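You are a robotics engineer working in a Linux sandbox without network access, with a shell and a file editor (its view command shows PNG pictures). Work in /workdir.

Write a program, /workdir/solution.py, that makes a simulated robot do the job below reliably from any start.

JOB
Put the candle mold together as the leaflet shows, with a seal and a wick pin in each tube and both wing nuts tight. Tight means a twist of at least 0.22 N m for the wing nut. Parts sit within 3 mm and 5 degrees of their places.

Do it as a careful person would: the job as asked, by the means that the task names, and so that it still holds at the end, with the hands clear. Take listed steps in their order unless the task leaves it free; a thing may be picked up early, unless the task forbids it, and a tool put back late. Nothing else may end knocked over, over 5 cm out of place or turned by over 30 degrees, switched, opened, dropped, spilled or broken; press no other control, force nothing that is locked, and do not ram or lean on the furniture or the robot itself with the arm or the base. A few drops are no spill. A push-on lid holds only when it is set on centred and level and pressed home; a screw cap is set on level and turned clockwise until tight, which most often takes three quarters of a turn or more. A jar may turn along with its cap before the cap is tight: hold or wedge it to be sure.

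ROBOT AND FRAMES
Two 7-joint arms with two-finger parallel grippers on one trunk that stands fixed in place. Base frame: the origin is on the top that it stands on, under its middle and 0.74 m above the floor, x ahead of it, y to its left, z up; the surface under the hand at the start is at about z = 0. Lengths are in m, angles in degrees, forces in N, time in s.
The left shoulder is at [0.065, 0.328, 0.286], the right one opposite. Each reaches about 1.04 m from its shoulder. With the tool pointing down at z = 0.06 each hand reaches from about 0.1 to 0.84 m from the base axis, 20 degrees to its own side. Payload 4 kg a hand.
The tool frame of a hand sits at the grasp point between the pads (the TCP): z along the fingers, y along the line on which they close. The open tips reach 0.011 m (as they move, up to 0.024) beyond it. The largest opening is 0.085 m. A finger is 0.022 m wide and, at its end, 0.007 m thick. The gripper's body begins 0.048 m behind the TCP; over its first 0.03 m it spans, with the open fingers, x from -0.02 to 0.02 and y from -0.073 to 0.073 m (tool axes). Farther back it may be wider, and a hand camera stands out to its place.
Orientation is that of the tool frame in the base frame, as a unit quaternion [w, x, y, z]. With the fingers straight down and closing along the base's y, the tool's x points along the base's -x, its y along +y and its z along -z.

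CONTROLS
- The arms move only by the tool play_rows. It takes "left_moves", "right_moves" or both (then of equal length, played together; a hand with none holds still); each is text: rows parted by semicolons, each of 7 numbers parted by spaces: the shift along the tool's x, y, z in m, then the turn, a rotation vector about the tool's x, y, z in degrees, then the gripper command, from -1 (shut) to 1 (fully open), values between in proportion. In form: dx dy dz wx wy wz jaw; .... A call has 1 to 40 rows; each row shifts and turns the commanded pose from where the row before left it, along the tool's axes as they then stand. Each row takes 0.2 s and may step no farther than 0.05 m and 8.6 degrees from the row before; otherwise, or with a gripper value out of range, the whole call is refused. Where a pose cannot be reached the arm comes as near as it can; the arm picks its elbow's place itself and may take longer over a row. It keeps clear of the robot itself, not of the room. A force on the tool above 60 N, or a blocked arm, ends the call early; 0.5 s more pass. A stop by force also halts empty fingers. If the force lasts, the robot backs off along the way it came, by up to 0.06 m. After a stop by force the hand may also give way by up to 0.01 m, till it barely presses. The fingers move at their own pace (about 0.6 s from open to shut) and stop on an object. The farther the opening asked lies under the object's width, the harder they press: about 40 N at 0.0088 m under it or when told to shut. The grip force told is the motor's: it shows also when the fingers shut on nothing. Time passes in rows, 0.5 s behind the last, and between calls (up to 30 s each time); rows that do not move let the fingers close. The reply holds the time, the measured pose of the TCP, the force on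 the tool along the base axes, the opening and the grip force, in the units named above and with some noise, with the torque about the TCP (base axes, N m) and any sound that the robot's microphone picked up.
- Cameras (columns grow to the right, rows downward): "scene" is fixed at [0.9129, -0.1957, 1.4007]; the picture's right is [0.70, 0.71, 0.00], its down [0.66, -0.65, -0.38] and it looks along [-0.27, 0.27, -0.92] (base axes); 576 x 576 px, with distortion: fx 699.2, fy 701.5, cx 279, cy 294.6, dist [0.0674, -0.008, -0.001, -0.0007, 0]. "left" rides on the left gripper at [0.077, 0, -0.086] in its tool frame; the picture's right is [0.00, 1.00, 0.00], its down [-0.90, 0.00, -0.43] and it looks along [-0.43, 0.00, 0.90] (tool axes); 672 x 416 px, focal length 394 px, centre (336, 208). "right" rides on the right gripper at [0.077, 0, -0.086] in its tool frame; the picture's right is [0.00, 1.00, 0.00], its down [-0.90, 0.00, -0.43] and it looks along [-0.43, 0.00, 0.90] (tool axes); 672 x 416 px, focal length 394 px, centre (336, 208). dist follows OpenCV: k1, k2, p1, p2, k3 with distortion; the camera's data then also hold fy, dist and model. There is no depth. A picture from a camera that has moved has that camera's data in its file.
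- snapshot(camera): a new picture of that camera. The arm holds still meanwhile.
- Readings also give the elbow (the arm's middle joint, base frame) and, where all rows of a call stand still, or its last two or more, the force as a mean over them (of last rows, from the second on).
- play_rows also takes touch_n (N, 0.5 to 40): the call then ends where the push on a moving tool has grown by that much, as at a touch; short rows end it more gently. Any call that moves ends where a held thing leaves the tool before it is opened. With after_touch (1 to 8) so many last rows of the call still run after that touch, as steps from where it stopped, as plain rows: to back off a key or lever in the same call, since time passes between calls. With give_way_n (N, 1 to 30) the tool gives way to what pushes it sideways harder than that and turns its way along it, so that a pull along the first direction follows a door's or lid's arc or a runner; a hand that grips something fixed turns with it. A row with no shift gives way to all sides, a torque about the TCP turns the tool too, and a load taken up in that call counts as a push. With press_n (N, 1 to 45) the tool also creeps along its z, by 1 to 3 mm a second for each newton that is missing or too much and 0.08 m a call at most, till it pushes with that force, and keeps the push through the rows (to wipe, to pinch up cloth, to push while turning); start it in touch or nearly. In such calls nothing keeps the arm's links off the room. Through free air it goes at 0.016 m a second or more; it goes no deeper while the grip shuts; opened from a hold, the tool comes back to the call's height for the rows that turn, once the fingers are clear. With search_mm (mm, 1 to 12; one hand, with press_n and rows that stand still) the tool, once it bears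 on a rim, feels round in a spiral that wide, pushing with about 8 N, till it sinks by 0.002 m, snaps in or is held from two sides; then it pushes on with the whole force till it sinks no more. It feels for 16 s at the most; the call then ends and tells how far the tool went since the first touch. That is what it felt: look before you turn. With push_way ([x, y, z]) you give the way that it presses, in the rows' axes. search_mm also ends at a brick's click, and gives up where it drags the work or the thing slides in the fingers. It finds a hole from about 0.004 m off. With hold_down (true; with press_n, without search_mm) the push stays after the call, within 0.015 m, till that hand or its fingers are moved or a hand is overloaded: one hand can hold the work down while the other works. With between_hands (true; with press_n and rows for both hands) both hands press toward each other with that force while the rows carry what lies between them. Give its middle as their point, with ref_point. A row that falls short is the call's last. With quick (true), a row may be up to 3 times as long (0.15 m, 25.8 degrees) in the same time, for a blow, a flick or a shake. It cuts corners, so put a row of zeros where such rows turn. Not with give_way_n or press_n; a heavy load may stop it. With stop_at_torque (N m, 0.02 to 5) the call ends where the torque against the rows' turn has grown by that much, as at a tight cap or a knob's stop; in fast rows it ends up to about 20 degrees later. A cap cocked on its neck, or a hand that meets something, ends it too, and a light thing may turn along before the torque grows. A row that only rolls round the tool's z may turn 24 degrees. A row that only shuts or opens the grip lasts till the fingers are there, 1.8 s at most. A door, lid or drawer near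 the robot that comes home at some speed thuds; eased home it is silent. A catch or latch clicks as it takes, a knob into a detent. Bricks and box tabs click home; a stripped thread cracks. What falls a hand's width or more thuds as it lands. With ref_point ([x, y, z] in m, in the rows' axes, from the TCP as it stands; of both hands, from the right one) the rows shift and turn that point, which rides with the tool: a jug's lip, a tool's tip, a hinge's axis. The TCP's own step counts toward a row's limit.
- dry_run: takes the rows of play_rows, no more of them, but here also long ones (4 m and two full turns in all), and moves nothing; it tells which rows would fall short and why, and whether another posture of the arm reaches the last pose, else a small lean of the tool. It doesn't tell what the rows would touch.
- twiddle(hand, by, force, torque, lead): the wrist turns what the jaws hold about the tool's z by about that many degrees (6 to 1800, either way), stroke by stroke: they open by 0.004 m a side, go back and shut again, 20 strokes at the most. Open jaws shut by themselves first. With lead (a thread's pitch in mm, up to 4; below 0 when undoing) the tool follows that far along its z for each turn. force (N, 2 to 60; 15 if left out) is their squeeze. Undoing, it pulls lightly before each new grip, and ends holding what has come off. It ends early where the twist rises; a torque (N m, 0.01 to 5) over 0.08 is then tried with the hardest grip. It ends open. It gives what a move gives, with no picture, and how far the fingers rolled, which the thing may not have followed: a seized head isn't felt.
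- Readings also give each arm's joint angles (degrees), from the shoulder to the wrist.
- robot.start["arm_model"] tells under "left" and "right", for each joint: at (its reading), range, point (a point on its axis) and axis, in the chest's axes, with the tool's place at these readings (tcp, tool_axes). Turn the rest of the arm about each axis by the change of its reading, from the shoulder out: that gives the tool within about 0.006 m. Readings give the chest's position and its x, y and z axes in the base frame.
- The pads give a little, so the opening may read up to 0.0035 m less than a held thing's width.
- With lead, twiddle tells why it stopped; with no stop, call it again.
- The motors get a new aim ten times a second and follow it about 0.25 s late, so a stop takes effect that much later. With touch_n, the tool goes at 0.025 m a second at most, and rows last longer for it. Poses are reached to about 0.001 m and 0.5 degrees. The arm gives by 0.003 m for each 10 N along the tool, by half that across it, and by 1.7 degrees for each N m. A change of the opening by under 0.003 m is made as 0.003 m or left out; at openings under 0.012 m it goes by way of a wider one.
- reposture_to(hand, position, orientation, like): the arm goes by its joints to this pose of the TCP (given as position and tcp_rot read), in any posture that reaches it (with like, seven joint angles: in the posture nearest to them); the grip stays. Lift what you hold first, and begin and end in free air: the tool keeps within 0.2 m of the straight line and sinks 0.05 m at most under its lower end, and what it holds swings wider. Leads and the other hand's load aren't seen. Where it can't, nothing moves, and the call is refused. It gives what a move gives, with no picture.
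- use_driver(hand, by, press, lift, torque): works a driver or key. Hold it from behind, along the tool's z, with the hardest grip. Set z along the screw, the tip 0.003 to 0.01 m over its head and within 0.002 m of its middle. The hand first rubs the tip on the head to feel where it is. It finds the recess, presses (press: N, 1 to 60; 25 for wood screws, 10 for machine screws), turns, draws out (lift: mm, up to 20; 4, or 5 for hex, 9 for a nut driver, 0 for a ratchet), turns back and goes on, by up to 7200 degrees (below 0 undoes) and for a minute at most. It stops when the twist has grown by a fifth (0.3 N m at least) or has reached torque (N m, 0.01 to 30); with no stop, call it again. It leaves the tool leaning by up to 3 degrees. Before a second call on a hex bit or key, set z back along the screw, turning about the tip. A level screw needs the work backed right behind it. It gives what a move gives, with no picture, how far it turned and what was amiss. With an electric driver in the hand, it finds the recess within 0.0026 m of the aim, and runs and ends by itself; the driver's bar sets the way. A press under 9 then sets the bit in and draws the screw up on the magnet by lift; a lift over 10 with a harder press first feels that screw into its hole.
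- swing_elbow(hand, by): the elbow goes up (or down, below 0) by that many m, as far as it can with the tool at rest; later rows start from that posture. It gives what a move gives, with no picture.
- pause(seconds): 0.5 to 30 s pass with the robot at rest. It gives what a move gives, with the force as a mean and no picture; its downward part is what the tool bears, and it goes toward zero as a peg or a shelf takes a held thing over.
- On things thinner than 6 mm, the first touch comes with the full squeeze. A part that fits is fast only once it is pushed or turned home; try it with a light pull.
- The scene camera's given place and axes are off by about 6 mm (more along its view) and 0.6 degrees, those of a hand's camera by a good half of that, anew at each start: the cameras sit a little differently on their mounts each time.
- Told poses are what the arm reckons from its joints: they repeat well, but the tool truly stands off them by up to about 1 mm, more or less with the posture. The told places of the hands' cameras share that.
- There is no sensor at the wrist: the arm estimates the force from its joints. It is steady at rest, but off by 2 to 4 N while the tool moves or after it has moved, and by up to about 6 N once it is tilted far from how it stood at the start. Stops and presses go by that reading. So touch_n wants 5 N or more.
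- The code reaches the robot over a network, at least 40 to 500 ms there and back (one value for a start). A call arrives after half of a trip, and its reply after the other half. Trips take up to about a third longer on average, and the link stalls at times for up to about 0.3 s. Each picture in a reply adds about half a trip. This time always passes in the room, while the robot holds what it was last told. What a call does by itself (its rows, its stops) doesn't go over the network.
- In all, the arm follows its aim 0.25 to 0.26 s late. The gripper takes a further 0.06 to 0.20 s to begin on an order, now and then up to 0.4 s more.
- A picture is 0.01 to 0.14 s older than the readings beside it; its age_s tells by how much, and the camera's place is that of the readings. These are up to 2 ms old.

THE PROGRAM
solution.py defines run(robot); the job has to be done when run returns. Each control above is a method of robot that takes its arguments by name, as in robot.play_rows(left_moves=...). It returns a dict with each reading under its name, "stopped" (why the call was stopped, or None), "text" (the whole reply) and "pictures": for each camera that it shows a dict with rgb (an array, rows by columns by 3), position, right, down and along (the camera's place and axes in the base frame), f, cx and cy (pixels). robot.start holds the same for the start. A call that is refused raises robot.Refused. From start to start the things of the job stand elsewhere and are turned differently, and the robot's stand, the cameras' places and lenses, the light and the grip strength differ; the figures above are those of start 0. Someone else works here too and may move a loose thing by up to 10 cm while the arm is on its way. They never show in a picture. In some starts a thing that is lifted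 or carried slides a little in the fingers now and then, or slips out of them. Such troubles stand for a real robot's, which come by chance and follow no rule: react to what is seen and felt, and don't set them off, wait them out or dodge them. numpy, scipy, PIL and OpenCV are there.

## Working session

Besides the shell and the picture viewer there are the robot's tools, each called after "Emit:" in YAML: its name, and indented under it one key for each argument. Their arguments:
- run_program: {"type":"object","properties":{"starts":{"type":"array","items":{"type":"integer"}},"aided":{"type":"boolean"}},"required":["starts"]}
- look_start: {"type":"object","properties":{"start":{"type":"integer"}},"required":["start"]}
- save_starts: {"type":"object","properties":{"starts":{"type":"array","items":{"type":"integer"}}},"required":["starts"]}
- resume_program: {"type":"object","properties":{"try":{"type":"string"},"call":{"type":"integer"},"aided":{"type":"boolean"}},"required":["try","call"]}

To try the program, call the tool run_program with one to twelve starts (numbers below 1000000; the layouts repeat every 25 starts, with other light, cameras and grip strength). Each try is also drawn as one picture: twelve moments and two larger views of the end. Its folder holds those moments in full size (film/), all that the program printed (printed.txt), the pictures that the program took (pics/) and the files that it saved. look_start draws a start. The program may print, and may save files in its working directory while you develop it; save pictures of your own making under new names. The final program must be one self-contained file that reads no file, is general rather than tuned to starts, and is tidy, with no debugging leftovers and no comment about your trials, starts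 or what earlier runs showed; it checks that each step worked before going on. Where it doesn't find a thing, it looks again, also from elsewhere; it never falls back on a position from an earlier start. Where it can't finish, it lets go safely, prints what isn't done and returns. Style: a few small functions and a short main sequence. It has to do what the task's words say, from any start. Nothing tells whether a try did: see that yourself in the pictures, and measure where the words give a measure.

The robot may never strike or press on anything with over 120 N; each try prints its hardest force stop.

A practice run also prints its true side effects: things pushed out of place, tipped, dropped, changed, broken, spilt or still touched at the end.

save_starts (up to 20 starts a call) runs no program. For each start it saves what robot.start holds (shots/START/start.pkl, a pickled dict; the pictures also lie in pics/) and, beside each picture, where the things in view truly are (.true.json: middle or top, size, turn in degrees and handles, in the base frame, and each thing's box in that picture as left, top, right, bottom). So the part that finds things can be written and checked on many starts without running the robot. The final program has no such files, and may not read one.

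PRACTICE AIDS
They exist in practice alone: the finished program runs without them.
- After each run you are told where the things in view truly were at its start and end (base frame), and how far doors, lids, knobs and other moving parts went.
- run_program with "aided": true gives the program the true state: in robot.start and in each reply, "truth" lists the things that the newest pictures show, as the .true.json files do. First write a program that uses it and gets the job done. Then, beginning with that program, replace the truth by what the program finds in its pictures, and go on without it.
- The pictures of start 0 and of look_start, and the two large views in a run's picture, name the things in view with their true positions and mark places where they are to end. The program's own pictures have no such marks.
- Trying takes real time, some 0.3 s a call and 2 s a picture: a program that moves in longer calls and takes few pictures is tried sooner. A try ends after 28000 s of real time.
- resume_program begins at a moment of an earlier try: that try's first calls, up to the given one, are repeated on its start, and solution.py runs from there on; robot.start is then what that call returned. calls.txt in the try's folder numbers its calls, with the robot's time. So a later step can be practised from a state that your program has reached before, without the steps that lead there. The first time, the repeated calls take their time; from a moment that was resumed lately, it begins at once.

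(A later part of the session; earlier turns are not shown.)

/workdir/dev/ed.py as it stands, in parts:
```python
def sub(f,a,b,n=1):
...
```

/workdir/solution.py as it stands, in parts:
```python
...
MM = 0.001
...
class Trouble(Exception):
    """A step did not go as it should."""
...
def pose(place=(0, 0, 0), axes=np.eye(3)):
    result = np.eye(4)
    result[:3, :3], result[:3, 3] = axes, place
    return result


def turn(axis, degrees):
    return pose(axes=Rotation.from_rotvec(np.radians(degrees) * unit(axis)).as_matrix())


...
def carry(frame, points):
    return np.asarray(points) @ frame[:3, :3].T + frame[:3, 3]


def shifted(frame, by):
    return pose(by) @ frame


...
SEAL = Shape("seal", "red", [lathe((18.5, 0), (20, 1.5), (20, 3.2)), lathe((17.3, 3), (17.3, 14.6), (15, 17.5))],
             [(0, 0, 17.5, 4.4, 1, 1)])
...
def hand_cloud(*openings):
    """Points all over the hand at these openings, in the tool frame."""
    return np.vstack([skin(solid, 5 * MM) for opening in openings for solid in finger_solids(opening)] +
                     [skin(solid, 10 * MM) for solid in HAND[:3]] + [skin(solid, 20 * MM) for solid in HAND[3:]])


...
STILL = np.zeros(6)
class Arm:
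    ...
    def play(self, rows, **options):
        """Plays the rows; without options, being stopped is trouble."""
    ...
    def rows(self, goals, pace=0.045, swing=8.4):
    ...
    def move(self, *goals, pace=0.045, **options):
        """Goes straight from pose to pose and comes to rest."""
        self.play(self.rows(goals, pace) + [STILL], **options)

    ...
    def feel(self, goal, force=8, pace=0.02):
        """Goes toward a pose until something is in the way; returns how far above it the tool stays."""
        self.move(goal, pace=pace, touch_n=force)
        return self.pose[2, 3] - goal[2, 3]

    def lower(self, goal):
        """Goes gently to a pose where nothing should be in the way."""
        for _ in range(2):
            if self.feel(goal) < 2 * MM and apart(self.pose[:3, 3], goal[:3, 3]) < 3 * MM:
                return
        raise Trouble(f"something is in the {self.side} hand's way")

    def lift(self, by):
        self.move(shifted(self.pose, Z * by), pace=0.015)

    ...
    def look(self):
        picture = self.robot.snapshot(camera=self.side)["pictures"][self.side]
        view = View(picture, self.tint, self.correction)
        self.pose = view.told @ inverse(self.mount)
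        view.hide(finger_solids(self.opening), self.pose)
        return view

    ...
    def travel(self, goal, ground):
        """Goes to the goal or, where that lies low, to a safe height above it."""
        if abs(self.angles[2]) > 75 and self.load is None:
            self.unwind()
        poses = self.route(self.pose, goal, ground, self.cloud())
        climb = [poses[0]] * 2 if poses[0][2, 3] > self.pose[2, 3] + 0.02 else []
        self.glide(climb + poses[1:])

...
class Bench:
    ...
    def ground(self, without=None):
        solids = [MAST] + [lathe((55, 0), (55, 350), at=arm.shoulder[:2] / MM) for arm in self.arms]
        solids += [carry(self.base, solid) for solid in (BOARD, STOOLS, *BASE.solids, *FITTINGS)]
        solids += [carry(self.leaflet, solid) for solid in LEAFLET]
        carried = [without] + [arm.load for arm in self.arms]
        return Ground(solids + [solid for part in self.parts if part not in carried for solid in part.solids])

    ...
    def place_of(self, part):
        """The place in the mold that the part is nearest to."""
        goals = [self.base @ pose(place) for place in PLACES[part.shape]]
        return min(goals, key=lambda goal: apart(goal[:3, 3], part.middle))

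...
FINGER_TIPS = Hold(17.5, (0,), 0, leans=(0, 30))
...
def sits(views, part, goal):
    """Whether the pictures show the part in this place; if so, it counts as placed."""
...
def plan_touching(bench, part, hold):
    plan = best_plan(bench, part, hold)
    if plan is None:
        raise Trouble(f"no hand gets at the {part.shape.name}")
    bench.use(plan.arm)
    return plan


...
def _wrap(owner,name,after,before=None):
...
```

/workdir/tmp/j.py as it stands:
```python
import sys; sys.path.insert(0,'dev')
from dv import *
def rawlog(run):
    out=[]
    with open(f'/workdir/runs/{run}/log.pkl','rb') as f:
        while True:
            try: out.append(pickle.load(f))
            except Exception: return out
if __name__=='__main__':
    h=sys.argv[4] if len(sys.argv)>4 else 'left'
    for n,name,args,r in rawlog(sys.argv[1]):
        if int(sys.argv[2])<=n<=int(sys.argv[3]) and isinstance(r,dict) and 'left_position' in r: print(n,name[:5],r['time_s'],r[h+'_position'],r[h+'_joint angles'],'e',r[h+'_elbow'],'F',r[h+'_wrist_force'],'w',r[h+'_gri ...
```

```bash
cd /workdir; cat src/b_shapes.py src/c_vision.py
```

```text
# ---------------------------------------------------------------- the kit and the gripper (mm)

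def lathe(*profile, at=(0, 0), steps=40):
    """A convex round solid from (radius, height) pairs."""
    a = np.linspace(0, 2 * np.pi, steps, endpoint=False)
    return MM * np.vstack([np.c_[at[0] + r * np.cos(a), at[1] + r * np.sin(a), np.full(steps, z)] for r, z in profile])


def block(xs, ys, zs):
    return MM * np.array([(x, y, z) for x in xs for y in ys for z in zs], float)


@dataclass(eq=False)
class Shape:
    """Convex solids and sharp circles (x, y, z, radius, facing, +1 for a hole); z is up when in place."""
    name: str
    colour: str
    solids: list
    circles: list = field(default_factory=list)
    trim: list = field(default_factory=list)

    def __post_init__(self):
        self.corners = np.vstack(self.solids + self.trim)
        self.height = self.corners[:, 2].max()
        self.middle = Z * self.height / 2


CUPS = (-87, -29, 29, 87)
POSTS = (-138, 138)
WING = ((7.0, 2.6), (11.7, 4.2), (18.0, 12.1), (18.0, 20.8), (12.1, 21.8), (6.5, 11.2))

BASE = Shape("base", "dark", [block((-154.6, 154.6), (-42.3, 42.3), (0.5, 12))],
             [(x, 0, z, r, 1, hole) for x in CUPS for z, r, hole in ((18.7, 24.4, -1), (16.5, 20.8, 1))])
STUD = Shape("stud", "steel", [lathe((3.9, 3), (3.9, 16.5), (3, 17.5))])
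SEAL = Shape("seal", "red", [lathe((18.5, 0), (20, 1.5), (20, 3.2)), lathe((17.3, 3), (17.3, 14.6), (15, 17.5))],
             [(0, 0, 17.5, 4.4, 1, 1)])
PIN = Shape("wick pin", "brass", [lathe((6.4, 121.3), (6.4, 134.3), (4.9, 136))], trim=[lathe((1, 0), (2, 3), (2, 121.3))])
TUBE = Shape("tube", "steel", [lathe((20, 0), (20, 100))],
             [(0, 0, z, r, way, hole) for z, way in ((0, -1), (100, 1)) for r, hole in ((20, -1), (17.8, 1))])
PAN = Shape("pan", "copper", [block((-155, 155), (-27, 27), (0, 3)), block((-116, 116), (-27, 27), (0, 15))],
            [(x, 0, 3, 13.5, 1, 1) for x in CUPS] + [(x, 0, 3, 4.7, 1, 1) for x in POSTS])
WASHER = Shape("washer", "dark", [lathe((12, 0), (12, 3.5))], [(0, 0, 3.5, 4.7, 1, 1), (0, 0, 0, 4.7, -1, 1)])
NUT = Shape("wing nut", "brass", [lathe((8.45, 0), (6.6, 11.1))] +
            [MM * np.array([(side * s, y, z) for s, z in WING for y in (-1.4, 1.4)]) for side in (-1, 1)])

KIT = {SEAL: 4, PIN: 4, TUBE: 4, PAN: 1, WASHER: 2, NUT: 2}
HOLDERS = block((-295, -215, 215, 295), (-55,), (0,))
PLACES = {SEAL: block(CUPS, (0,), (14,)), PIN: block(CUPS, (0,), (14,)), TUBE: block(CUPS, (0,), (17.2,)),
          PAN: block((0,), (0,), (117.4,)), WASHER: block(POSTS, (0,), (121,)), NUT: block(POSTS, (0,), (124.8,))}

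BOARD = block((-400, 400), (-170, 110), (-9, 0))
FITTINGS = ([block((-112, 112), (-25, 25), (12, 19))] +
            [lathe((8.5, 12), (8.5, 116), at=(x, 0)) for x in POSTS] +
            [lathe((4, 116), (4, 134), at=(x, 0)) for x in POSTS] +
            [lathe((10.5, 0), (10.5, 30), at=foot[:2] / MM) for foot in HOLDERS] +
            [block((x - 4, x + 4), (-150, -80), (0, 9)) for x in (-115, 115)] +
            [lathe((4, 0), (4, 22), at=(x, -90)) for x in (-360, 360)])
STOOLS = block((-900, 900), (290, 700), (-9, 190))
LEAFLET = [block((-218, 218), (-103 + 17 * k, 50), (0, 34 + 34 * k)) for k in range(8)]
MAST = lathe((60, 0), (60, 1000), at=(-10, 0))

HAND = [block((-20, 20), (-40, 40), (-100, -47)),
        block((-58, -35), (-18, 18), (-120, -81)),
        block((35, 98), (-14, 14), (-118, -82)),
        block((30, 72), (-46, 46), (-170, -138)),
        lathe((39, -100), (47, -130), (47, -250), steps=12),
        lathe((72, -255), (72, -360), steps=12)]


def tip_reach(opening):
    """How far the finger tips stand beyond the TCP at this opening."""
    return np.sqrt(0.05715 ** 2 - (opening / 2 - 0.005) ** 2) - 0.0325


def finger_solids(opening):
    """The fingers and their links in the tool frame."""
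    g, tip = opening / 2 / MM, tip_reach(opening) / MM
    elbow_y, elbow_z = 61 + 0.22 * g, -62 - 0.6 * g
    solids = []
    for s in (-1, 1):
        solids += [block((-11, 11), (s * g, s * (g + 7.5)), (tip - 38, tip)),
                   block((-11, 11), (s * (g + 7), s * (g + 14)), (tip - 45, tip - 6)),
                   np.vstack([block((-14, 14), (s * (g + 2), s * (g + 16)), (tip - 38,)),
                              block((-14, 14), (s * (g + 2), s * (g + 32)), (tip - 44, tip - 52))]),
                   np.vstack([block((-14, 14), (s * (g + 20), s * (g + 32)), (tip - 46,)),
                              block((-14, 14), (s * (elbow_y - 14), s * elbow_y), (elbow_z,))]),
                   np.vstack([block((-19, 19), (s * (g + 2), s * (g + 14)), (tip - 42,)),
                              block((-19, 19), (s * 7, s * 19), (-73,))])]
    return solids


def skin(solid, spacing):
    """Points all over a convex solid."""
    points = [solid]
    for a, b, c in solid[ConvexHull(solid).simplices]:
        count = int(max(map(np.linalg.norm, (a - b, b - c, c - a))) / spacing * 1.5) + 1
        i, j = np.tril_indices(count + 1)
        points.append(a + np.outer(i - j, b - a) / count + np.outer(j, c - a) / count)
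    points = np.vstack(points)
    return np.vstack([solid, points[np.unique(np.round(points / spacing), axis=0, return_index=True)[1]]])


@lru_cache
def hand_cloud(*openings):
    """Points all over the hand at these openings, in the tool frame."""
    return np.vstack([skin(solid, 5 * MM) for opening in openings for solid in finger_solids(opening)] +
                     [skin(solid, 10 * MM) for solid in HAND[:3]] + [skin(solid, 20 * MM) for solid in HAND[3:]])


@lru_cache
def part_cloud(shape):
    return np.vstack([skin(solid, 8 * MM) for solid in shape.solids + shape.trim])


# ---------------------------------------------------------------- pictures

def colour_masks(rgb):
    """Sorts the pixels by the ratios of their channels, which shading leaves nearly alone."""
    smooth = cv2.GaussianBlur(rgb, (0, 0), 0.7) + 4
    rg, gb = np.log(smooth[..., 0] / smooth[..., 1]), np.log(smooth[..., 1] / smooth[..., 2])
    light = smooth.mean(axis=2)
    red = (rg > 0.5) & (rg - gb > 0.28)
    brass = (gb - rg > 0.38) & (gb > 0.45) & (rg < 0.22 + 0.2 * gb)
    green = (rg < -0.07) & (gb - rg > 0.2)
    grey = ~green & (gb < 0.19) & (rg < 0.16)
    copper = ~red & ~brass & (rg > 0.34) & (gb > 0.5)
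    white = grey & (light > 130)
    rough = cv2.blur(abs(rgb.mean(axis=2) - cv2.blur(light, (5, 5))), (15, 15)) > 7
    return {"red": red, "brass": brass, "green": green, "copper": copper, "grey": grey, "white": white,
            "dark": grey & (light < 100), "black": light < 55,
            "wood": ~(red | brass | green | grey | copper) & (light > 85),
            "ridge": (cv2.morphologyEx(light, cv2.MORPH_TOPHAT, np.ones((7, 7))) > 0.22 * light) & (gb < 0.3),
            "print": rough & (cv2.blur(white.astype(np.float32), (15, 15)) > 0.35)}


def white_balance(picture):
    """Gains for the three channels that give the mat its usual green."""
    smooth = cv2.GaussianBlur(picture["rgb"].astype(np.float32), (0, 0), 1.5) + 4
    rg, gb = np.log(smooth[..., 0] / smooth[..., 1]), np.log(smooth[..., 1] / smooth[..., 2])
    mat = (gb - rg > 0.24) & (rg < -0.03)
    return np.exp([-0.19 - np.median(rg[mat]), 0, np.median(gb[mat]) - 0.165]) if mat.mean() > 0.01 else np.ones(3)


def camera_frame(picture):
    axes = np.column_stack([picture["right"], picture["down"], picture["along"]])
    return pose(picture["position"], Rotation.from_matrix(axes).as_matrix())


class View:
    """A picture with the pose of its camera and a mask of what the hand hides."""

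    def __init__(self, picture, tint=1.0, correction=np.eye(4)):
        self.rgb = (picture["rgb"] * tint).astype(np.float32)
        self.masks = colour_masks(self.rgb)
        self.told = camera_frame(picture)
        self.frame = self.told @ correction
        self.focal = np.array([picture["f"], picture.get("fy", picture["f"])], float)
        self.centre = np.array([picture["cx"], picture["cy"]], float)
        self.lens = np.append(np.asarray(picture.get("dist", ()), float), np.zeros(5))[:5]
        self.hidden = np.zeros(self.rgb.shape[:2], np.uint8)

    @property
    def eye(self):
        return self.frame[:3, 3]

    def bend(self, flat):
        if not self.lens.any():
            return flat
        k1, k2, p1, p2, k3 = self.lens
        x, y = flat[..., 0], flat[..., 1]
        r2 = np.minimum(x * x + y * y, 2.0)
        gain = 1 + r2 * (k1 + r2 * (k2 + r2 * k3))
        return np.stack([x * gain + 2 * p1 * x * y + p2 * (r2 + 2 * x * x),
                         y * gain + p1 * (r2 + 2 * y * y) + 2 * p2 * x * y], axis=-1)

    def pixels(self, points):
        local = (points - self.eye) @ self.frame[:3, :3]
        return self.centre + self.focal * self.bend(local[..., :2] / np.maximum(local[..., 2:], 0.005))

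    def on_level(self, pixel, height):
        """The point at this height that the pixel shows."""
        flat = seen = (np.asarray(pixel, float) - self.centre) / self.focal
        for _ in range(5):
            flat = flat + seen - self.bend(flat)
        ray = self.frame[:3, :3] @ np.append(flat, 1)
        return self.eye + ray * (height - self.eye[2]) / min(ray[2], -1e-3)

    def scale(self, point):
        """Pixels to the metre at this point."""
        return self.focal[0] / max((point - self.eye) @ self.frame[:3, 2], 0.02)

    def sample(self, image, pixels):
        spots = pixels.reshape(len(pixels), -1, 2).astype(np.float32)
        values = cv2.remap(image.astype(np.float32, copy=False), spots, None, cv2.INTER_LINEAR)
        return values.reshape(pixels.shape[:-1] + image.shape[2:])

    def cells(self, pixels):
        """The nearest columns and rows, and whether they show the room."""
        height, width = self.hidden.shape
        columns, rows = (np.clip(pixels[..., k] + 0.5, 0, size - 1).astype(int) for k, size in enumerate((width, height)))
        inside = (columns > 3) & (columns < width - 4) & (rows > 3) & (rows < height - 4)
        return columns, rows, inside & (self.hidden[rows, columns] == 0)

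    def shows(self, pixels):
        return self.cells(pixels)[2]

    def silhouette(self, solids, frame):
        mask = np.zeros_like(self.hidden)
        for solid in solids:
            hull = cv2.convexHull(np.int32(np.clip(self.pixels(carry(frame, solid)), -4000, 4000) * 8))
            cv2.fillConvexPoly(mask, hull, 1, shift=3)
        return mask

    def hide(self, solids, frame, margin=3):
        self.hidden |= cv2.dilate(self.silhouette(solids, frame), np.ones((2 * margin + 1,) * 2, np.uint8))


def hull_points(view, solid, frame):
    """Evenly spaced points on a solid's outline, their outward normals, and the outline in pixels."""
    pixels = view.pixels(carry(frame, solid))
    order = cv2.convexHull(pixels.astype(np.float32), returnPoints=False).ravel()
    order = np.append(order, order[0])
    sides = np.diff(pixels[order], axis=0)
    lengths = np.linalg.norm(sides, axis=1) + 1e-9
    normals = np.c_[sides[:, 1], -sides[:, 0]] / lengths[:, None]
    marks = np.append(0, np.cumsum(lengths))
    count = int(np.clip(marks[-1] / 2.5, 16, 160))
    along = (np.arange(count) + 0.5) * marks[-1] / count
    k = np.searchsorted(marks, along) - 1
    part = ((along - marks[k]) / lengths[k])[:, None]
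    return solid[order[k]] * (1 - part) + solid[order[k + 1]] * part, normals[k], (pixels[order[:-1]], normals)


def contour(view, shape, frame):
    """Points of the shape that show as edges, their normals in the picture, and which lie on its outline."""
    hulls = [hull_points(view, solid, frame) for solid in shape.solids]
    found = []
    for own, (points, normals, _) in enumerate(hulls):
        pixels, free = view.pixels(carry(frame, points)), np.ones(len(points), bool)
        for other, (_, _, (corners, outward)) in enumerate(hulls):
            if other != own:
                free &= (pixels @ outward.T - (corners * outward).sum(axis=1)).max(axis=1) > 0.3 * np.sign(own - other)
        found.append((points[free], normals[free], np.ones(free.sum(), bool)))
    eye = carry(inverse(frame), view.eye)
    for x, y, z, radius, facing, hole in shape.circles:
        centre = MM * np.array([x, y, z])
        if facing * unit(eye - centre)[2] > 0.2:
            steps = int(np.clip(2.5 * radius * MM * view.scale(carry(frame, centre)), 12, 80))
            points = lathe((radius, z), at=(x, y), steps=steps)
            pixels = view.pixels(carry(frame, points))
            tangents = np.roll(pixels, -1, axis=0) - np.roll(pixels, 1, axis=0)
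            normals = hole * facing * np.c_[tangents[:, 1], -tangents[:, 0]]
            found.append((points, normals / (np.linalg.norm(normals, axis=1)[:, None] + 1e-9), np.zeros(steps, bool)))
    points, normals, outer = (np.concatenate(column) for column in zip(*found))
    shown = view.shows(view.pixels(carry(frame, points)))
    return points[shown], normals[shown], outer[shown]


def nearest_edges(view, shape, pixels, normals, outer, reach):
    """For each point: the offset along its normal to the likeliest edge, and that edge's weight."""
    offsets = np.arange(-reach - 1.5, reach + 1.6, 0.5)
    lines = pixels[:, None] + offsets[:, None] * normals[:, None]
    aside = np.c_[-normals[:, 1], normals[:, 0]][:, None]
    profile = sum(view.sample(view.rgb, lines + k * aside) for k in (-1, 0, 1)) / 3
    step = profile[:, 3:] - profile[:, :-3]
    strength, offsets = np.linalg.norm(step, axis=2), (offsets[3:] + offsets[:-3]) / 2
    score = np.sqrt(strength) * np.exp(-0.25 * (offsets / reach) ** 2)
    gate = np.ones_like(score)
    if shape.colour in view.masks:
        spots = pixels[:, None] + offsets[:, None] * normals[:, None]
        inside, outside = (view.sample(view.masks[shape.colour], spots + k * normals[:, None]) for k in (-2, 2.5))
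        gate[outer] = (0.25 + 0.75 * inside * (1 - 0.7 * outside))[outer]
    gate[~outer] = np.where(step.sum(axis=2) < 0, 1, 0.25)[~outer] if shape is not PAN else 1
    peaks = (strength[:, 1:-1] >= strength[:, 2:]) & (strength[:, 1:-1] > strength[:, :-2])
    rows, k = np.arange(len(pixels)), ((score * gate)[:, 1:-1] * peaks).argmax(axis=1) + 1
    before, at, after = (strength[rows, k + d] for d in (-1, 0, 1))
    fine = np.clip(0.25 * (before - after) / np.minimum(before - 2 * at + after, -1e-6), -0.25, 0.25)
    return offsets[k] + fine, peaks[rows, k - 1] * gate[rows, k] * np.clip((at - 8) / 16, 0, 1)


def adjust(sights, spread, reach):
    """Finds the numbers that bring the outlines onto the pictures' edges.

    sights are (view, shape, numbers -> pose); spread says how far from zero each number is expected.
    Returns the numbers and the share of the outlines that lies on edges.
    """
    numbers, spread, share = np.zeros(len(spread)), np.maximum(spread, 1e-7), 0.0
    for width in [max(reach * 0.6 ** k, 2.0) for k in range(int(np.log(max(reach, 2) / 2) / 0.51) + 4)]:
        slopes, gaps, hits = [np.diag(1 / spread)], [-numbers / spread], []
        for view, shape, place in sights:
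            points, normals, outer = contour(view, shape, place(numbers))
            if len(points) < 6:
                continue
            pixels = view.pixels(carry(place(numbers), points))
            offsets, weights = nearest_edges(view, shape, pixels, normals, outer, width)
            hits.append(weights * (abs(offsets) < 1.2))
            weights = np.sqrt(weights) / (1 + (2 * offsets / width) ** 2) / (0.5 * width)
            moved = [view.pixels(carry(place(numbers + step), points)) - pixels for step in 1e-6 * np.eye(len(spread))]
            slopes.append(np.einsum("kij,ij,i->ik", moved, normals, weights) / 1e-6)
            gaps.append(offsets * weights)
        if not hits:
            return numbers, 0.0
        numbers = numbers + np.linalg.lstsq(np.vstack(slopes), np.concatenate(gaps), rcond=None)[0]
        share = np.concatenate(hits).mean()
    return numbers, share


def locate(views, shape, guess, shift, tilt, reach=6, axes=None):
    """Refines a pose; shift (mm) and tilt (degrees) bound it along and about the given axes (else its own)."""
    pivot = pose(carry(guess, shape.solids[0].mean(axis=0)), (guess if axes is None else axes)[:3, :3])
    rest = inverse(pivot) @ guess

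    def place(numbers):
        return pivot @ nudge(numbers) @ rest

    spread = np.append(MM * np.broadcast_to(shift, 3), np.radians(np.broadcast_to(tilt, 3)))
    numbers, share = adjust([(view, shape, place) for view in views], spread, reach)
    return place(numbers), share
```

```bash
cd /workdir; cat src/d_find.py; cat dev/w.py dev/mk.sh dev/s.sh dev/ed.py; ls runs | tail -20
```

```text
# ---------------------------------------------------------------- finding things

def patch(xs, ys, z, columns, rows):
    """A level grid of points; the bounds are in mm."""
    return block(np.linspace(*xs, columns), np.linspace(*ys, rows), (z,))


def evidence(views, colour, points):
    """For each point, the share of the pictures showing it in which it has this colour."""
    votes, counts = np.zeros((2, *points.shape[:-1]), np.float32)
    for view in views:
        columns, rows, shown = view.cells(view.pixels(points))
        votes += view.masks[colour][rows, columns] & shown
        counts += shown
    return votes / (counts + 0.1 * min(len(views), 6))


def sweep(views, marks, centre, spans, cell, headings, floor=None):
    """Slides and turns a pattern of (colour, weight, points) about a centre; lists its best scores and poses."""
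    pad = int(max(np.linalg.norm(points[:, :2], axis=1).max() for _, _, points in marks) / cell) + 1
    xs, ys = (cell * np.arange(-int(span / cell) - pad, int(span / cell) + pad + 1) for span in spans)
    grid = carry(centre, np.stack(np.broadcast_arrays(xs[:, None], ys, 0.0), axis=-1))
    if floor:
        grid[..., 2] = floor(grid)
    layer = lru_cache(lambda colour, z: evidence(views, colour, grid + z * Z))
    scores = np.zeros((len(headings), len(xs) - 2 * pad, len(ys) - 2 * pad), np.float32)
    for score, degrees in zip(scores, headings):
        for colour, weight, points in marks:
            for x, y, z in carry(turn(Z, degrees), points):
                i, j = pad + round(x / cell), pad + round(y / cell)
                score += weight / len(points) * layer(colour, round(z, 3))[i:i + len(score), j:j + score.shape[1]]
    best = cv2.GaussianBlur(scores.max(axis=0), (0, 0), 0.8)
    peaks = np.argwhere((best == cv2.dilate(best, np.ones((11, 11)))) & (best > 0))
    return [(best[i, j], pose(grid[i + pad, j + pad], (centre @ turn(Z, headings[scores[:, i, j].argmax()]))[:3, :3]))
            for i, j in sorted(peaks, key=lambda peak: -best[tuple(peak)])[:12]]


def leaflet_face(xs, ups, columns, rows):
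    return carry(pose([0, -0.0965, 0]) @ turn(X, 63), patch(xs, ups, 0, columns, rows))


def leaflet_rim(outside):
    xs = (-210 - outside, 210 + outside)
    return np.vstack([leaflet_face(xs, (-outside, 297 + outside), 9, 2), leaflet_face(xs, (25, 275), 2, 6)])


BOARD_MARKS = [("wood", 1, patch((-392, 392), (-162, 102), 0, 8, 4)),
               ("green", 1, np.vstack([patch((-390, 390), (-182, 122), -9, 8, 2), patch((-412, 412), (-150, 90), -9, 2, 4)])),
               ("grey", 1, patch((-149, 149), (-37, 37), 12, 7, 2)),
               ("wood", 0.5, np.vstack([patch((-145, 145), (-52, 52), 0, 5, 2), patch((-164, 164), (-30, 30), 0, 2, 2)]))]
LEAFLET_MARKS = [("print", 2, leaflet_face((-180, 180), (25, 275), 8, 6)), ("print", -1, leaflet_rim(35)),
                 ("white", 1, leaflet_rim(-6)), ("white", -1, leaflet_rim(8))]


def resting(shape, tilt, lift=0.0):
    """The pose of a shape that rests, so tilted, with its middle over the origin."""
    frame = turn(X, tilt) @ pose(-shape.middle)
    return shifted(frame, Z * (lift * MM - carry(frame, shape.corners)[:, 2].min()))


def marks_of(shape, rest):
    """How a resting shape looks from above: its colour within its outline and not around it."""
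    if shape is TUBE and rest[2, 2] > 0.9:
        return [("ridge", 1, lathe((19, 100), steps=24)), ("ridge", -0.5, lathe((13, 100), (25, 100), steps=12)),
                ("dark", 0.3, lathe((12, 100), steps=8)), ("dark", -0.3, lathe((25, 100), steps=12))]
    corners = carry(rest, shape.corners) / MM
    hulls = [cv2.convexHull(np.float32(carry(rest, solid)[:, :2] / MM)) for solid in shape.solids + shape.trim]
    grid = block(*[np.arange(corners[:, k].min() - 7, corners[:, k].max() + 7, 2) for k in (0, 1)],
                 (carry(rest, shape.solids[0])[:, 2].mean() / MM,))
    depth = np.array([max(cv2.pointPolygonTest(hull, point[:2] / MM, True) for hull in hulls) for point in grid])
    colour = "grey" if shape is TUBE else shape.colour
    inside, around = np.random.default_rng(0).permutation(grid[depth > 1]), grid[(depth < -3) & (depth > -6.5)]
    return [(colour, 1, inside[:80]), (colour, -1, np.random.default_rng(0).permutation(around)[:80])]


RESTS = {SEAL: ((0, 0), (180, 0), (100, 0)), PIN: ((0, 0), (88, 0)), TUBE: ((0, 0), (90, 0)),
         PAN: ((0, 8.5),), WASHER: ((0, 10.5), (0, 0)), NUT: ((98, 0), (114, 0), (0, 0))}


def lowest(shape, frame):
    return carry(frame, shape.corners)[:, 2].min()


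def is_lying(frame):
    return abs(frame[2, 2]) < 0.7


def at_rest(shape, frame, floor):
    """The nearest pose in which the shape would rest on level ground."""
    middle, axis = carry(frame, shape.middle), frame[:3, 2]
    level = floor(middle)
    tilt, lift = min(RESTS[shape], key=lambda rest: abs(rest[0] - angle_between(axis, Z)) +
                     abs(rest[1] - (lowest(shape, frame) - level) / MM))
    upright = (turn(Z, heading(axis)) @ turn(Y, tilt))[:3, 2]
    frame = pose(middle) @ aligning(axis, upright) @ pose(-middle) @ frame
    return shifted(frame, Z * (level + lift * MM - lowest(shape, frame)))


def first_good(fits):
    """Of (pose, share) pairs the first, unless a later one fits clearly better."""
    return max(enumerate(fits), key=lambda item: item[1][1] - 0.07 * min(item[0], 1))[1]


def best_fit(fits):
    return max(fits, key=lambda fit: fit[1])


def best_views(views, point, count):
    showing = [view for view in views if view.shows(view.pixels(point))]
    return sorted(showing, key=lambda view: -view.scale(point))[:count]


def standing_pin(views, guess, sockets):
    """The pose of a pin that leans in one of the sockets, from where its head is."""
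    head = carry(guess, PIN.solids[0].mean(axis=0))
    foot = min(sockets, key=lambda socket: apart(socket, head))
    starts = [[*head[:2], foot[2]], *(foot + lathe((6, 0), steps=6))]
    frame, share = best_fit(locate(views, PIN, pose(start), (4, 4, 0), 0, 12) for start in starts)
    frame = pose(foot) @ aligning(Z, frame[:3, 3] - foot + Z * PIN.solids[0][:, 2].mean())
    spin = turn(Z, heading((inverse(frame) @ guess)[:3, 0]))
    return frame @ spin, share * (angle_between(frame[:3, 2], Z) < 8)


def refit(views, shape, guess, floor, sockets, tilt=10):
    """Refines the pose of a thing that lies about; tilt bounds how far it may be from the guess."""
    if shape is PIN and guess[2, 2] > 0.9:
        return standing_pin(views, guess, sockets)
    roll = 10 * is_lying(guess)
    fits = [locate(views, shape, at_rest(shape, guess, floor), (4, 4, 0), (roll, 0, 8), 8, turn(Z, heading(guess[:3, 2]))),
            locate(views, shape, guess, (4, 4, 0.3 * tilt), (tilt, tilt, 8), 8, np.eye(4))]
    if max(share for _, share in fits) < 0.75 and len(views) > 1:
        middle = carry(guess, shape.middle) + 4 * MM * Z
        fits += [locate(views, shape, turned(guess, axis, degrees, middle), 4, tilt, 8)
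                 for axis in (guess[:3, 0], np.cross(guess[:3, 0], Z)) for degrees in (-16, 16)]
    return first_good(fits)


def fit_in_place(views, shape, goal):
    """The pose of a part that should be in this place of the mold, and how well the pictures bear that out."""
    if shape is PIN:
        return standing_pin(views, goal, [goal[:3, 3]])
    if shape is NUT:
        return best_fit(locate(views, NUT, goal @ pose(Z * up * MM) @ turn(Z, spin), (0.7, 0.7, 3), (0, 0, 15), 8)
                        for up in (0, 6) for spin in range(0, 180, 30))
    return locate(views, shape, goal, (2, 2, 1), 0.5, 6)


def sightings(views, shape, centre, spans, floor, sockets):
    """The poses of all that looks like this shape around a centre, the likeliest first."""
    found = []
    for tilt, lift in RESTS[shape]:
        rest = resting(shape, tilt, lift)
        round_one = tilt in (0, 180) and shape not in (PAN, NUT)
        headings = [0] if round_one else np.arange(0, 360, 3 if shape is PAN else 12)
        for score, place in sweep(views, marks_of(shape, rest), centre, spans, 2.5 * MM, headings, floor):
            near = best_views(views, carry(place @ rest, shape.solids[0].mean(axis=0)), 5)
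            if score > (0.12 if shape is TUBE and round_one else 0.3) and len(near) >= (1 if shape is PIN and round_one else 2):
                frame, share = refit(near, shape, place @ rest, floor, sockets)
                found.append((share + min(score, 0.5), frame))
    return [frame for merit, frame in sorted(found, key=lambda item: -item[0]) if merit > 0.9]


# ================= dev instrumentation
_NAMES={SEAL:'rubber seal',PIN:'wick pin',TUBE:'mold tube',PAN:'pouring pan',WASHER:'fiber washer',NUT:'wing nut'}
_G={}
def _t(): r=_G['robot']; return '#%d %.0fs'%(r.n,r.last['time_s'])
def _true(shape,frame):
    tr=_G['robot'].truth
    tr=[u for u in (tr['things'] if isinstance(tr,dict) else tr or []) if u['name']==_NAMES.get(shape)]
    if not tr: return ''
    c=carry(frame,shape.middle); u=min(tr,key=lambda u:np.linalg.norm(c-u['centre']))
    return 'err %s tilt %.1f/%s'%(np.round((c-u['centre'])*1000,1),angle_between(frame[:3,2],Z),u['tilt'])
def _wrap(owner,name,after,before=None):
    old=owner[name] if isinstance(owner,dict) else getattr(owner,name)
    def new(*a,**k):
        m=before(*a,**k) if before else None
        try: r=old(*a,**k)
        except Trouble as e:
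            log(_t(),' '+name,'TROUBLE',e); raise
        txt=after(r,m,*a,**k)
        if txt is not None: log(_t(),' '+name,txt)
        return r
    owner.__setitem__(name,new) if isinstance(owner,dict) else setattr(owner,name,new)
def _plan(r,m,*a):
    p,direct=r; T=p.start.frame@p.grip; U=p.end.frame@p.grip
    c=carry(inverse(p.grip)@p.hold.axis,Z*p.hold.height*MM)
    return 's%.0f/d%.1f '%(c[0]/MM,(tip_reach(p.hold.width*MM)-c[2])/MM)+'%s %s %s e%.1f (%.1f/%.0f %.1f/%.0f) a%.0f lean %.0f>%.0f roll %.0f>%.0f at %s'%(p.part.shape.name,'direct' if direct else 'DOWN%d%s'%(angle_between(p.end.frame[:3,2],Z),'R'*p.hold.rough),p.arm.side[0],p.ease,p.start.ease,p.start.gap/MM-p.hold.width,p.end.ease,p.end.gap/MM-p.hold.width,angle_between(p.grip[:3,2],-Z),angle_between(T[:3,2],-Z),angle_between(U[:3,2],-Z),p.arm.polar(T)[5],p.arm.polar(U)[5],np.round(p.part.middle,3))
def _state(bench,*a):
    _G['bench']=bench; n=_G['robot'].n
    st=dict(k=_G.get('k',0),base=bench.base,leaflet=bench.leaflet,parts=[(p.shape.name,p.frame,p.placed) for p in bench.parts],arms=[{k:v for k,v in a.__dict__.items() if k not in('robot','load','plan')} for a in bench.arms])
    _pickle.dump(st,open('state_%d.pkl'%n,'wb')); log(_t(),'=====',*[getattr(x,'name',x) for x in a])
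def _rel(a,b): return 'd %s r %s'%(np.round((b-a)[:3,3]*1000,1),np.round(rotation_between(a,b),1))
def _instrument():
    g=globals()
    old=first_good
    def fg(fits): _G['fits']=[round(float(s),2) for _,s in fits]; return old(fits)
    g['first_good']=fg
    oldl=locate
    def lo(*a,**k): r=oldl(*a,**k); _G['share']=r[1]; return r
    g['locate']=lo
    oldp=persist
    def pe(step,bench,*things):
        _G['k']=_G.get('k',0)+1
        if _G['k']<_G.get('skip',0): return
        if UNTIL and _G['k']>UNTIL: raise Trouble('UNTIL')
        _state(bench,_G['k'],step.__name__,getattr(things[0],'shape',things[0])); return oldp(step,bench,*things)
    g['persist']=pe
    _wrap(g,'choose',_plan)
    _wrap(Bench,'inspect',lambda r,m,b,p,v,**k:'n%d %s %.2f moved %s %s'%(len(v),_G.get('fits'),_G['share'],_rel(m,p.frame),_true(p.shape,p.frame)),lambda b,p,*a,**k:p.frame.copy())
    _wrap(Bench,'recognise',lambda r,m,b,v:'%d views: '%len(v)+' '.join('%s %d'%(s.name,len(b.having(s,False))) for s in KIT))
    _wrap(Bench,'calibrate',lambda r,m,b,a,v,d:'%s n%d base %s corr %s'%(a.side,len(v),desc(b.base),_rel(np.eye(4),a.correction)))
    _wrap(g,'grasp',lambda r,m,b,p:'width %.1f tool err %s'%(p.arm.opening*1000,_rel(p.part.frame@p.grip,p.arm.pose)))
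    _wrap(g,'check_load',lambda r,m,a:'%s w %.1f grip %s %s'%(_G['fits'],a.opening*1000,'d %s r %s'%(np.round((a.grip-m)[:3,3]*1000,1),np.round(rotation_between(inverse(m),inverse(a.grip)),1)),_true(a.load.shape,a.pose@a.grip)),lambda a:a.grip.copy())
    _wrap(g,'offset_of_mold',lambda r,m,*a:'%s %.2f'%(np.round(r*1000,1),_G['share']))
    _wrap(Arm,'feel',lambda r,m,a,goal,**k:None if not k and not a.stopped and abs(r)<.0015 else '%s above %.1f xy %s F %s %s'%(k,r*1000,np.round((a.pose-goal)[:2,3]*1000,1),a.force,'touch' if a.stopped else ''))
    _wrap(Arm,'travel',lambda r,m,a,goal,gr:None if apart(a.pose[:3,3],goal[:3,3])<.004 and np.linalg.norm(rotation_between(a.pose,goal))<1.5 else 'SHORT %s %s'%(_rel(goal,a.pose),_G['robot'].last[a.side+'_joint angles']))
    _wrap(g,'fit_in_place',lambda r,m,v,shape,goal:'%s n%d %.2f d %s %s'%(shape.name,len(v),r[1],np.round((r[0]-goal)[:3,3]*1000,1),_true(shape,r[0])))
    _wrap(g,'start_thread',lambda r,m,a:str(r)+' '+desc(a.pose))
    for name in ('stroke','screw_tight'): _wrap(g,name,lambda r,m,a,*x:'%s '%(r and round(r))+desc(a.pose)+' w %.1f F %s T %s'%(a.opening*1000,a.force,_G['robot'].last[a.side+'_torque']))
    _wrap(g,'set_down',lambda *a:'')
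    _wrap(g,'back_off',lambda *a:'')
    for name in ('insert','press_home','install','tighten','straighten'): _wrap(g,name,lambda *a:None)
_run=run
STATE=None; LIMIT=7; UNTIL=0
def run(robot):
    robot=_G['robot']=Spy(robot,STATE[0] if STATE else 0); _instrument()
    if STATE:
        import base64
        st=_pickle.loads(base64.b64decode(STATE[1]))
        def init(b,robot):
            b.robot=robot; b.base=st['base']; b.leaflet=st['leaflet']; b.parts=[Part({s.name:s for s in KIT}[n],f,p) for n,f,p in st['parts']]; b.arms=[]; b.in_doubt=False
            for d in st['arms']:
                a=Arm.__new__(Arm); a.__dict__.update(d); a.robot=robot; a.load=a.plan=None; a.angles=d.get('angles',[0]*7); b.arms.append(a)
        Bench.__init__=init; uw=Arm.unwind; Arm.unwind=lambda a:None; Bench.get_bearings=lambda b:setattr(Arm,'unwind',uw)
        _G['skip']=st.get('k',11)
    bo=back_off
    def limited(*a):
        _G['troubles']=_G.get('troubles',0)+1
        if _G['troubles']>LIMIT: raise RuntimeError('too many troubles')
        bo(*a)
    globals()['back_off']=limited
    try: _run(robot)
    except Exception: log(_tb.format_exc()); print('CRASH',_tb.format_exc()[-400:])
    log(_t(),'END cpu %.0f'%_time.process_time())
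    if 'bench' in _G: _state(_G['bench'],'end')
#!/bin/bash
# mk.sh [run call]: dev build, optionally resuming from a saved state
cd /workdir
cat src/*.py dev/h.py dev/w.py > solution.py
if [ -n "$1" ]; then echo "STATE=($2,'$(base64 -w0 runs/$1/state_$2.pkl)')" >> solution.py; fi
python -m pyflakes solution.py 2>/dev/null | head; python -c "import ast;ast.parse(open('solution.py').read())"
#!/bin/bash
# s.sh RUN [from] : compact dev log
sed -e 's/; the commanded pose.*//' -e 's/play_rows stopped: stopped in //' -e "s/{'force': \([0-9]*\), 'pace': [0-9.]*}/f\1/" -e 's/\[ */[/g' -e 's/ *\]/]/g' -e 's/  */ /g' -e 's/-\?0\.\([] ]\)/0\1/g' /workdir/runs/$1/dev.txt | grep -v "force on the tool changed" | awk '!($3=="choose" && seen[$4 $5 $6 $7 $8 $9]++)' | cut -c1-190
def sub(f,a,b,n=1):
    f={'a':'src/a_basics.py','b':'src/b_shapes.py','c':'src/c_vision.py','d':'src/d_find.py','e':'src/e_arm.py','f':'src/f_bench.py','g':'src/g_plan.py','h':'src/h_steps.py','w':'dev/w.py'}.get(f,f)
    s=open(f).read()
    if isinstance(a,tuple):
        i=s.index(a[0]); j=s.index(a[1],i) if a[1] else len(s); s=s[:i]+b+s[j:]
    else:
        assert s.count(a)>=1,(f,a); s=s.replace(a,b) if n==0 else s.replace(a,b,n)
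    open(f,'w').write(s)
020_start0
021_start0
021_start13
021_start15
021_start16
021_start5
021_start9
022_start0
023_start0
023_start13
023_start16
023_start2
023_start7
023_start9
024_start13
024_start2
024_start23
024_start4
024_start5
024_start7
```

```bash
cd /workdir; ls runs/024_start23/*.pkl | tr '\n' ' '; bash dev/s.sh 024_start23 | sed -n 1,75p; cat dev/h.py; cat tmp/ph.py
```

```text
runs/024_start23/log.pkl runs/024_start23/state_102.pkl runs/024_start23/state_126.pkl runs/024_start23/state_151.pkl runs/024_start23/state_159.pkl runs/024_start23/state_166.pkl runs/024_start23/state_173.pkl runs/024_start23/state_180.pkl runs/024_start23/state_200.pkl runs/024_start23/state_222.pkl runs/024_start23/state_248.pkl runs/024_start23/state_270.pkl runs/024_start23/state_292.pkl runs/024_start23/state_314.pkl runs/024_start23/state_59.pkl runs/024_start23/state_667.pkl runs/024_start23/state_80.pkl #31 73s calibrate left n5 base p [494.6 104.1 8.8] tilt 0.0>0 yaw 38.2 corr d [4.4 3.5 3.4] r [0.2 0.3 0]
#59 116s calibrate left n19 base p [494.6 104.2 8.9] tilt 0.0>0 yaw 38.4 corr d [4.9 3. 3.5] r [0.1 0.2 -0.2]
#59 116s calibrate right n5 base p [494.6 103.9 8.9] tilt 0.0>0 yaw 38.4 corr d [-1.1 -1. 7.5] r [-0.2 -0.1 0]
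#59 116s recognise 19 views: seal 4 wick pin 4 tube 4 pan 1 washer 2 wing nut 2
#59 116s ===== 1 new seal
#59 116s choose s0/d3.8 seal direct l e6.6 (3.6/16 3.5/16) a7 lean 7>7 roll 16>46 at [0.143 -0.187 0.009]
#63 135s inspect n2 [0.99, 0.99] 0.99 moved d [0.1 0.1 0] r [0 0 0.3] err [0.1 0.9 -0.3] tilt 0.0/0
#66 143s inspect n1 [0.99] 0.99 moved d [-0.4 0.2 0] r [0 0 0.7] err [-0.2 1. -0.2] tilt 0.0/0
#69 148s grasp width 32.7 tool err d [-0.1 0.2 -0.2] r [0 0.2 0]
#72 153s check_load [0.98, 0.97] w 32.7 grip d [-1.1 -0.1 1.] r [0 -0.1 0] err [-1.1 0.6 -0.6] tilt 0.2/0
#74 160s check_load [0.97, 0.97] w 32.7 grip d [0.1 0 -0.1] r [0.1 0 0] err [-1.1 0.5 -0.3] tilt 0.2/0
#74 160s offset_of_mold [-0.6 0.5 0] 0.85
#77 165s feel f6 above 2.7 xy [-0.1 -0.5] F [0.4 -1.8 3.] touch
#80 168s fit_in_place seal n1 0.75 d [0.6 0.2 1.6] err [-0.1 0.1 0.2] tilt 0.1/5
#80 168s ===== 2 new seal
#80 168s choose s0/d3.8 seal direct l e7.2 (3.6/16 3.6/16) a0 lean 0>0 roll 43>39 at [0.235 -0.036 0.018]
#84 175s inspect n2 [0.99, 0.99] 0.98 moved d [0 0.1 0] r [0 0 -0.1] err [0.6 0.6 -0.4] tilt 0.0/0
#87 186s inspect n1 [0.99] 0.99 moved d [-0.3 0.3 0] r [0 0 1.] err [0.3 0.8 -0.4] tilt 0.0/0
#90 190s grasp width 32.3 tool err d [0.2 -0.4 0] r [-0.1 0.4 -0.2]
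#93 195s check_load [0.86, 0.85] w 32.3 grip d [-1.1 0.3 0.8] r [0.1 -0.1 0] err [-0.9 0.2 -0.8] tilt 0.3/0
#95 201s check_load [0.92, 0.92] w 32.3 grip d [-0.1 0 0] r [0 0 0] err [-0.5 0.7 -0.4] tilt 0.2/0
#95 201s offset_of_mold [-0.4 0.5 0] 0.83
#99 208s feel f6 above 4.1 xy [-0.2 0.1] F [-0.9 -1. 2.4] touch
#102 211s fit_in_place seal n1 0.83 d [1.1 0.5 3.5] err [-0.1 0.4 0.1] tilt 0.3/0
#102 211s ===== 3 new seal
#102 211s choose s0/d3.8 seal direct l e5.1 (3.4/16 3.2/16) a22 lean 23>23 roll 1>48 at [0.806 0.04 0.009]
#106 219s inspect n2 [0.97, 0.99] 0.99 moved d [-0.1 0.1 0] r [0 0 -0.1] err [-0.5 0.3 -0.3] tilt 0.0/0
#109 228s inspect n1 [1.0] 1.00 moved d [-0.4 0.1 0] r [0 0 -0.8] err [-0.9 0.4 -0.3] tilt 0.0/0
#112 235s feel f6 above 2.6 xy [0.1 -0.3] F [-1.9 -2.1 5.3] 
#114 237s grasp width 33.1 tool err d [0.7 0.2 -1.8] r [0.1 0.5 -0.3]
#118 243s check_load [0.85, 0.85] w 33.1 grip d [0 -0.5 2.] r [0 -0.1 0] err [-0.5 -0.2 -0.8] tilt 0.2/1
#120 249s check_load [0.97, 0.96] w 33.1 grip d [0.3 0 -0.4] r [0 -0.1 0] err [-1.3 0.4 -0.5] tilt 0.3/1
#120 249s offset_of_mold [-0.7 0.2 0] 0.87
#123 255s feel f6 above 4.0 xy [0.7 0.1] F [-0.1 -0.7 4.2] touch
#126 258s fit_in_place seal n1 0.61 d [0.7 0.6 2.9] err [-1. 0.5 -0.5] tilt 0.4/1
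#126 258s ===== 4 new seal
#126 258s choose s-4/d3.8 seal direct l e3.7 (3.6/16 3.0/16) a30 lean 8>30 roll 19>58 at [0.778 0.398 0.015]
#131 267s inspect n2 [0.9, 0.9] 0.90 moved d [-0.2 -0.4 0.9] r [-0.8 1.2 0.2] err [0.1 -0.4 0.2] tilt 26.0/26
#131 267s choose s-0/d2.0 seal direct l e3.1 (3.6/16 3.0/16) a30 lean 8>30 roll 20>58 at [0.778 0.398 0.016]
#134 277s inspect n1 [0.87] 0.87 moved d [-0.5 -0.3 -0.9] r [-0.4 -0.3 -0.8] err [-0.3 -0.7 -0.7] tilt 26.4/26
#137 282s grasp width 32.3 tool err d [0.4 -0.4 0.6] r [0 0.3 -0.1]
#142 289s check_load [0.85, 0.85] w 32.3 grip d [-0.9 0.5 0.7] r [-0.1 0 0] err [-0.7 0.4 -1.7] tilt 0.2/0
#143 295s feel {} above -1.5 xy [-0.6 0] F [0 -1.8 3.3] 
#144 295s check_load [0.95, 0.95] w 32.3 grip d [-0.1 0 0.2] r [0 0 0] err [-1.2 -0.4 -1.5] tilt 0.2/0
#144 295s offset_of_mold [-0.3 0.1 0] 0.85
#148 302s feel f6 above 2.6 xy [0 -0.4] F [-0.3 -0.7 7.8] 
#151 305s fit_in_place seal n1 0.65 d [0.4 -0.3 2.4] err [-0.9 -0.5 0] tilt 0.5/1
#151 305s ===== 5 new seal
#156 321s feel f25 above 21.0 xy [0 -0.4] F [-1.1 -0.1 4.4] touch
#159 324s fit_in_place seal n1 0.71 d [1.1 0.2 3.3] err [0.3 0 0.9] tilt 0.4/3
#159 324s ===== 6 new seal
#163 337s feel f25 above 19.7 xy [0.8 -0.3] F [0 -0.7 2.1] touch
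#166 340s fit_in_place seal n1 0.84 d [1. 0.1 1.7] err [0.3 0.1 1.3] tilt 0.5/2
#166 340s ===== 7 new seal
#170 354s feel f25 above 20.2 xy [-1.1 -0.4] F [-3. -0.6 6.9] touch
#173 356s fit_in_place seal n1 0.79 d [0.9 -0.4 2.3] err [0.6 -0.6 0.9] tilt 0.7/3
#173 356s ===== 8 new seal
#177 370s feel f25 above 20.5 xy [0.7 0.3] F [-0.1 -1.3 2.2] touch
#180 373s fit_in_place seal n1 0.81 d [0.6 0 2.5] err [-0.6 -0.1 1.1] tilt 0.3/0
#180 373s ===== 9 new wick pin
#180 373s choose s0/d7.3 wick pin direct l e7.6 (3.8/16 3.8/16) a0 lean 1>0 roll 1>1 at [0.361 -0.071 0.077]
#184 381s inspect n2 [0.9, 0.9] 0.04 moved d [0 0 0] r [-0.1 0.3 0] err [-0.6 0.9 -0.2] tilt 1.7/1
#187 385s inspect n1 [0.96] 0.07 moved d [0 0 0] r [0.1 0.1 0] err [-0.7 0.9 -0.2] tilt 1.7/1
#190 390s grasp width 12.9 tool err d [-0.7 -0.3 -0.2] r [0.1 0 0.1]
#193 394s check_load [0.95, 0.94] w 12.9 grip d [-0.7 0.6 0.4] r [0 0 0] err [0 0.6 -0.5] tilt 0.2/1
#195 400s check_load [0.94, 0.94] w 12.9 grip d [-0.1 0 0.1] r [0 0 0] err [0.1 0.3 -0.1] tilt 0.2/0
#195 400s offset_of_mold [0.8 0.3 0] 0.76
#197 406s feel f6 above 1.5 xy [-0.3 0.2] F [-1.4 -1.7 3.1] 
#200 409s fit_in_place wick pin n1 0.72 d [0 0 0] err [-0.4 -0.1 -0.2] tilt 1.3/2
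#200 409s ===== 10 new wick pin
#200 409s choose s0/d7.3 wick pin direct l e7.5 (3.8/16 3.8/16) a0 lean 1>0 roll -4>-6 at [0.299 -0.123 0.077]
#204 414s inspect n2 [0.92, 0.92] 0.92 moved d [0 0 0] r [-0.1 0 0] err [-0.5 0.6 -0.2] tilt 1.3/1
#207 419s inspect n1 [0.92] 0.92 moved d [0 0 0] r [0.2 0 0] err [-0.5 0.8 -0.2] tilt 1.2/1
#210 424s grasp width 12.9 tool err d [-0.7 -0.3 -0.3] r [0.1 0 0.2]
#213 429s check_load [0.95, 0.94] w 12.9 grip d [-0.8 0.6 0.1] r [0 0 0] err [-0.5 0.2 -0.1] tilt 0.1/1


# ================= dev harness
import pickle as _pickle, time as _time, traceback as _tb
np.set_printoptions(precision=4,suppress=True,linewidth=200)
_LOG=open('dev.txt','w'); _print=print
def log(*a): _print(*a,file=_LOG,flush=True)
def desc(F): return 'p %s tilt %.1f>%.0f yaw %.1f'%(np.round(F[:3,3]*1000,1),angle_between(F[:3,2],Z),heading(F[:3,2]),heading(F[:3,0]))
def _strip(r):
    r=dict(r); r['pictures']={k:{a:b for a,b in p.items() if a!='rgb'} for k,p in r.get('pictures',{}).items()}; return r
class Spy:
    def __init__(s,robot,n=0):
        s._r=robot; s.start=robot.start; s.Refused=robot.Refused; s.n=n; s.f=open('log.pkl','wb'); s.last=robot.start; s.truth=robot.start.get('truth')
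        _pickle.dump((n,'start',{},_strip(robot.start)),s.f)
    def __getattr__(s,name):
        def call(**k):
            s.n+=1
            try: r=getattr(s._r,name)(**k)
            except s.Refused as e:
                _pickle.dump((s.n,name,k,str(e)),s.f); log('   REFUSED',s.n,name,e); raise
            _pickle.dump((s.n,name,k,_strip(r)),s.f); s.f.flush()
            if 'time_s' in r and 'left_position' in r: s.last=r
            if r.get('truth'): s.truth=r['truth']
            if r.get('stopped'): log('   #%d %s stopped: %s'%(s.n,name,r['stopped']))
            return r
        return call
import sys; sys.path.insert(0,'dev'); sys.path.insert(0,'tmp')
from dv import *
from j import rawlog
def things(r):
    tr=r.get('truth') if isinstance(r,dict) else None
    return tr['things'] if isinstance(tr,dict) else tr or []
def near(r,name,p,d=.03):
    return [(tuple(np.round((np.array(t['centre'])-[p[0],p[1],0])*1000).astype(int).tolist()),t['tilt']) for t in things(r) if t['name']==name and apart(t['centre'],p)<d]
if __name__=='__main__':
  for run in sys.argv[1:]:
    L=rawlog(run)
    for i,(n,name,a,r) in enumerate(L):
        if a.get('touch_n',0)>=25 and isinstance(r,dict):
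            h='left' if 'left_moves' in a else 'right'; p=r[h+'_position']
            print(run[4:],n,'z %.1f'%(p[2]*1000),r[h+'_wrist_force'],near(L[i-1][3],'rubber seal',p),near(r,'rubber seal',p),near(L[i+1][3],'rubber seal',p),[l for l in r['text'].split('\n') if 'sound' in l or 'hardest' in l], (r['stopped'] or '')[30:90])
```

```bash
cd /workdir; cp -r src bak/src_3; PYTHONPATH=dev python - <<'E'
from ed import sub
sub('h',('def press_home','def straighten'),'''def rub(arm, radius):
    """Presses down while circling about where the tool stands."""
    circles = [shifted(arm.pose, carry(turn(Z, 30 * k), X * radius * min(k / 8, 1, (32 - k) / 8))) for k in range(1, 33)]
    arm.play(arm.rows(circles) + [STILL] * 3, press_n=12, push_way=(-Z @ arm.pose[:3, :3]).tolist())


def press_home(bench, seal):
    """Works a seal down into its cup with the shut finger tips."""
    seal.frame = bench.place_of(seal)
    plan = plan_touching(bench, seal, FINGER_TIPS)
    arm, tool = plan.arm, plan.start.frame @ plan.grip
    arm.gap = 0.0
    arm.travel(tool, bench.ground())
    arm.lower(shifted(tool, 0.02 * Z))
    for radius in (3, 4.5):
        arm.move(shifted(tool, 0.008 * Z))
        arm.feel(shifted(tool, -0.01 * Z), pace=0.002)
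        rub(arm, radius * MM)
        height = carry(arm.pose, hand_cloud(0.0))[:, 2].min() - seal.frame[2, 3] - SEAL.height
        if height < 0:
            break
    arm.lift(0.008)
    arm.gap = 0.05
    arm.lift(0.04)
    if height > 1.2 * MM or not sits([arm.look()], seal, seal.frame):
        raise Trouble("the seal does not go home")


''')
sub('w',"    _wrap(g,'set_down'","""    _wrap(g,'rub',lambda r,m,a,rad:'%.1f z %.1f>%.1f xy %s F %s %s'%(rad*1000,m[2,3]*1000,a.pose[2,3]*1000,np.round((a.pose-m)[:2,3]*1000,1),a.force,a.stopped),lambda a,rad:a.pose.copy())
    _wrap(g,'set_down'""")
E
bash dev/mk.sh 024_start23 151; echo "UNTIL=8" >> solution.py
```

```text
(no output)
```

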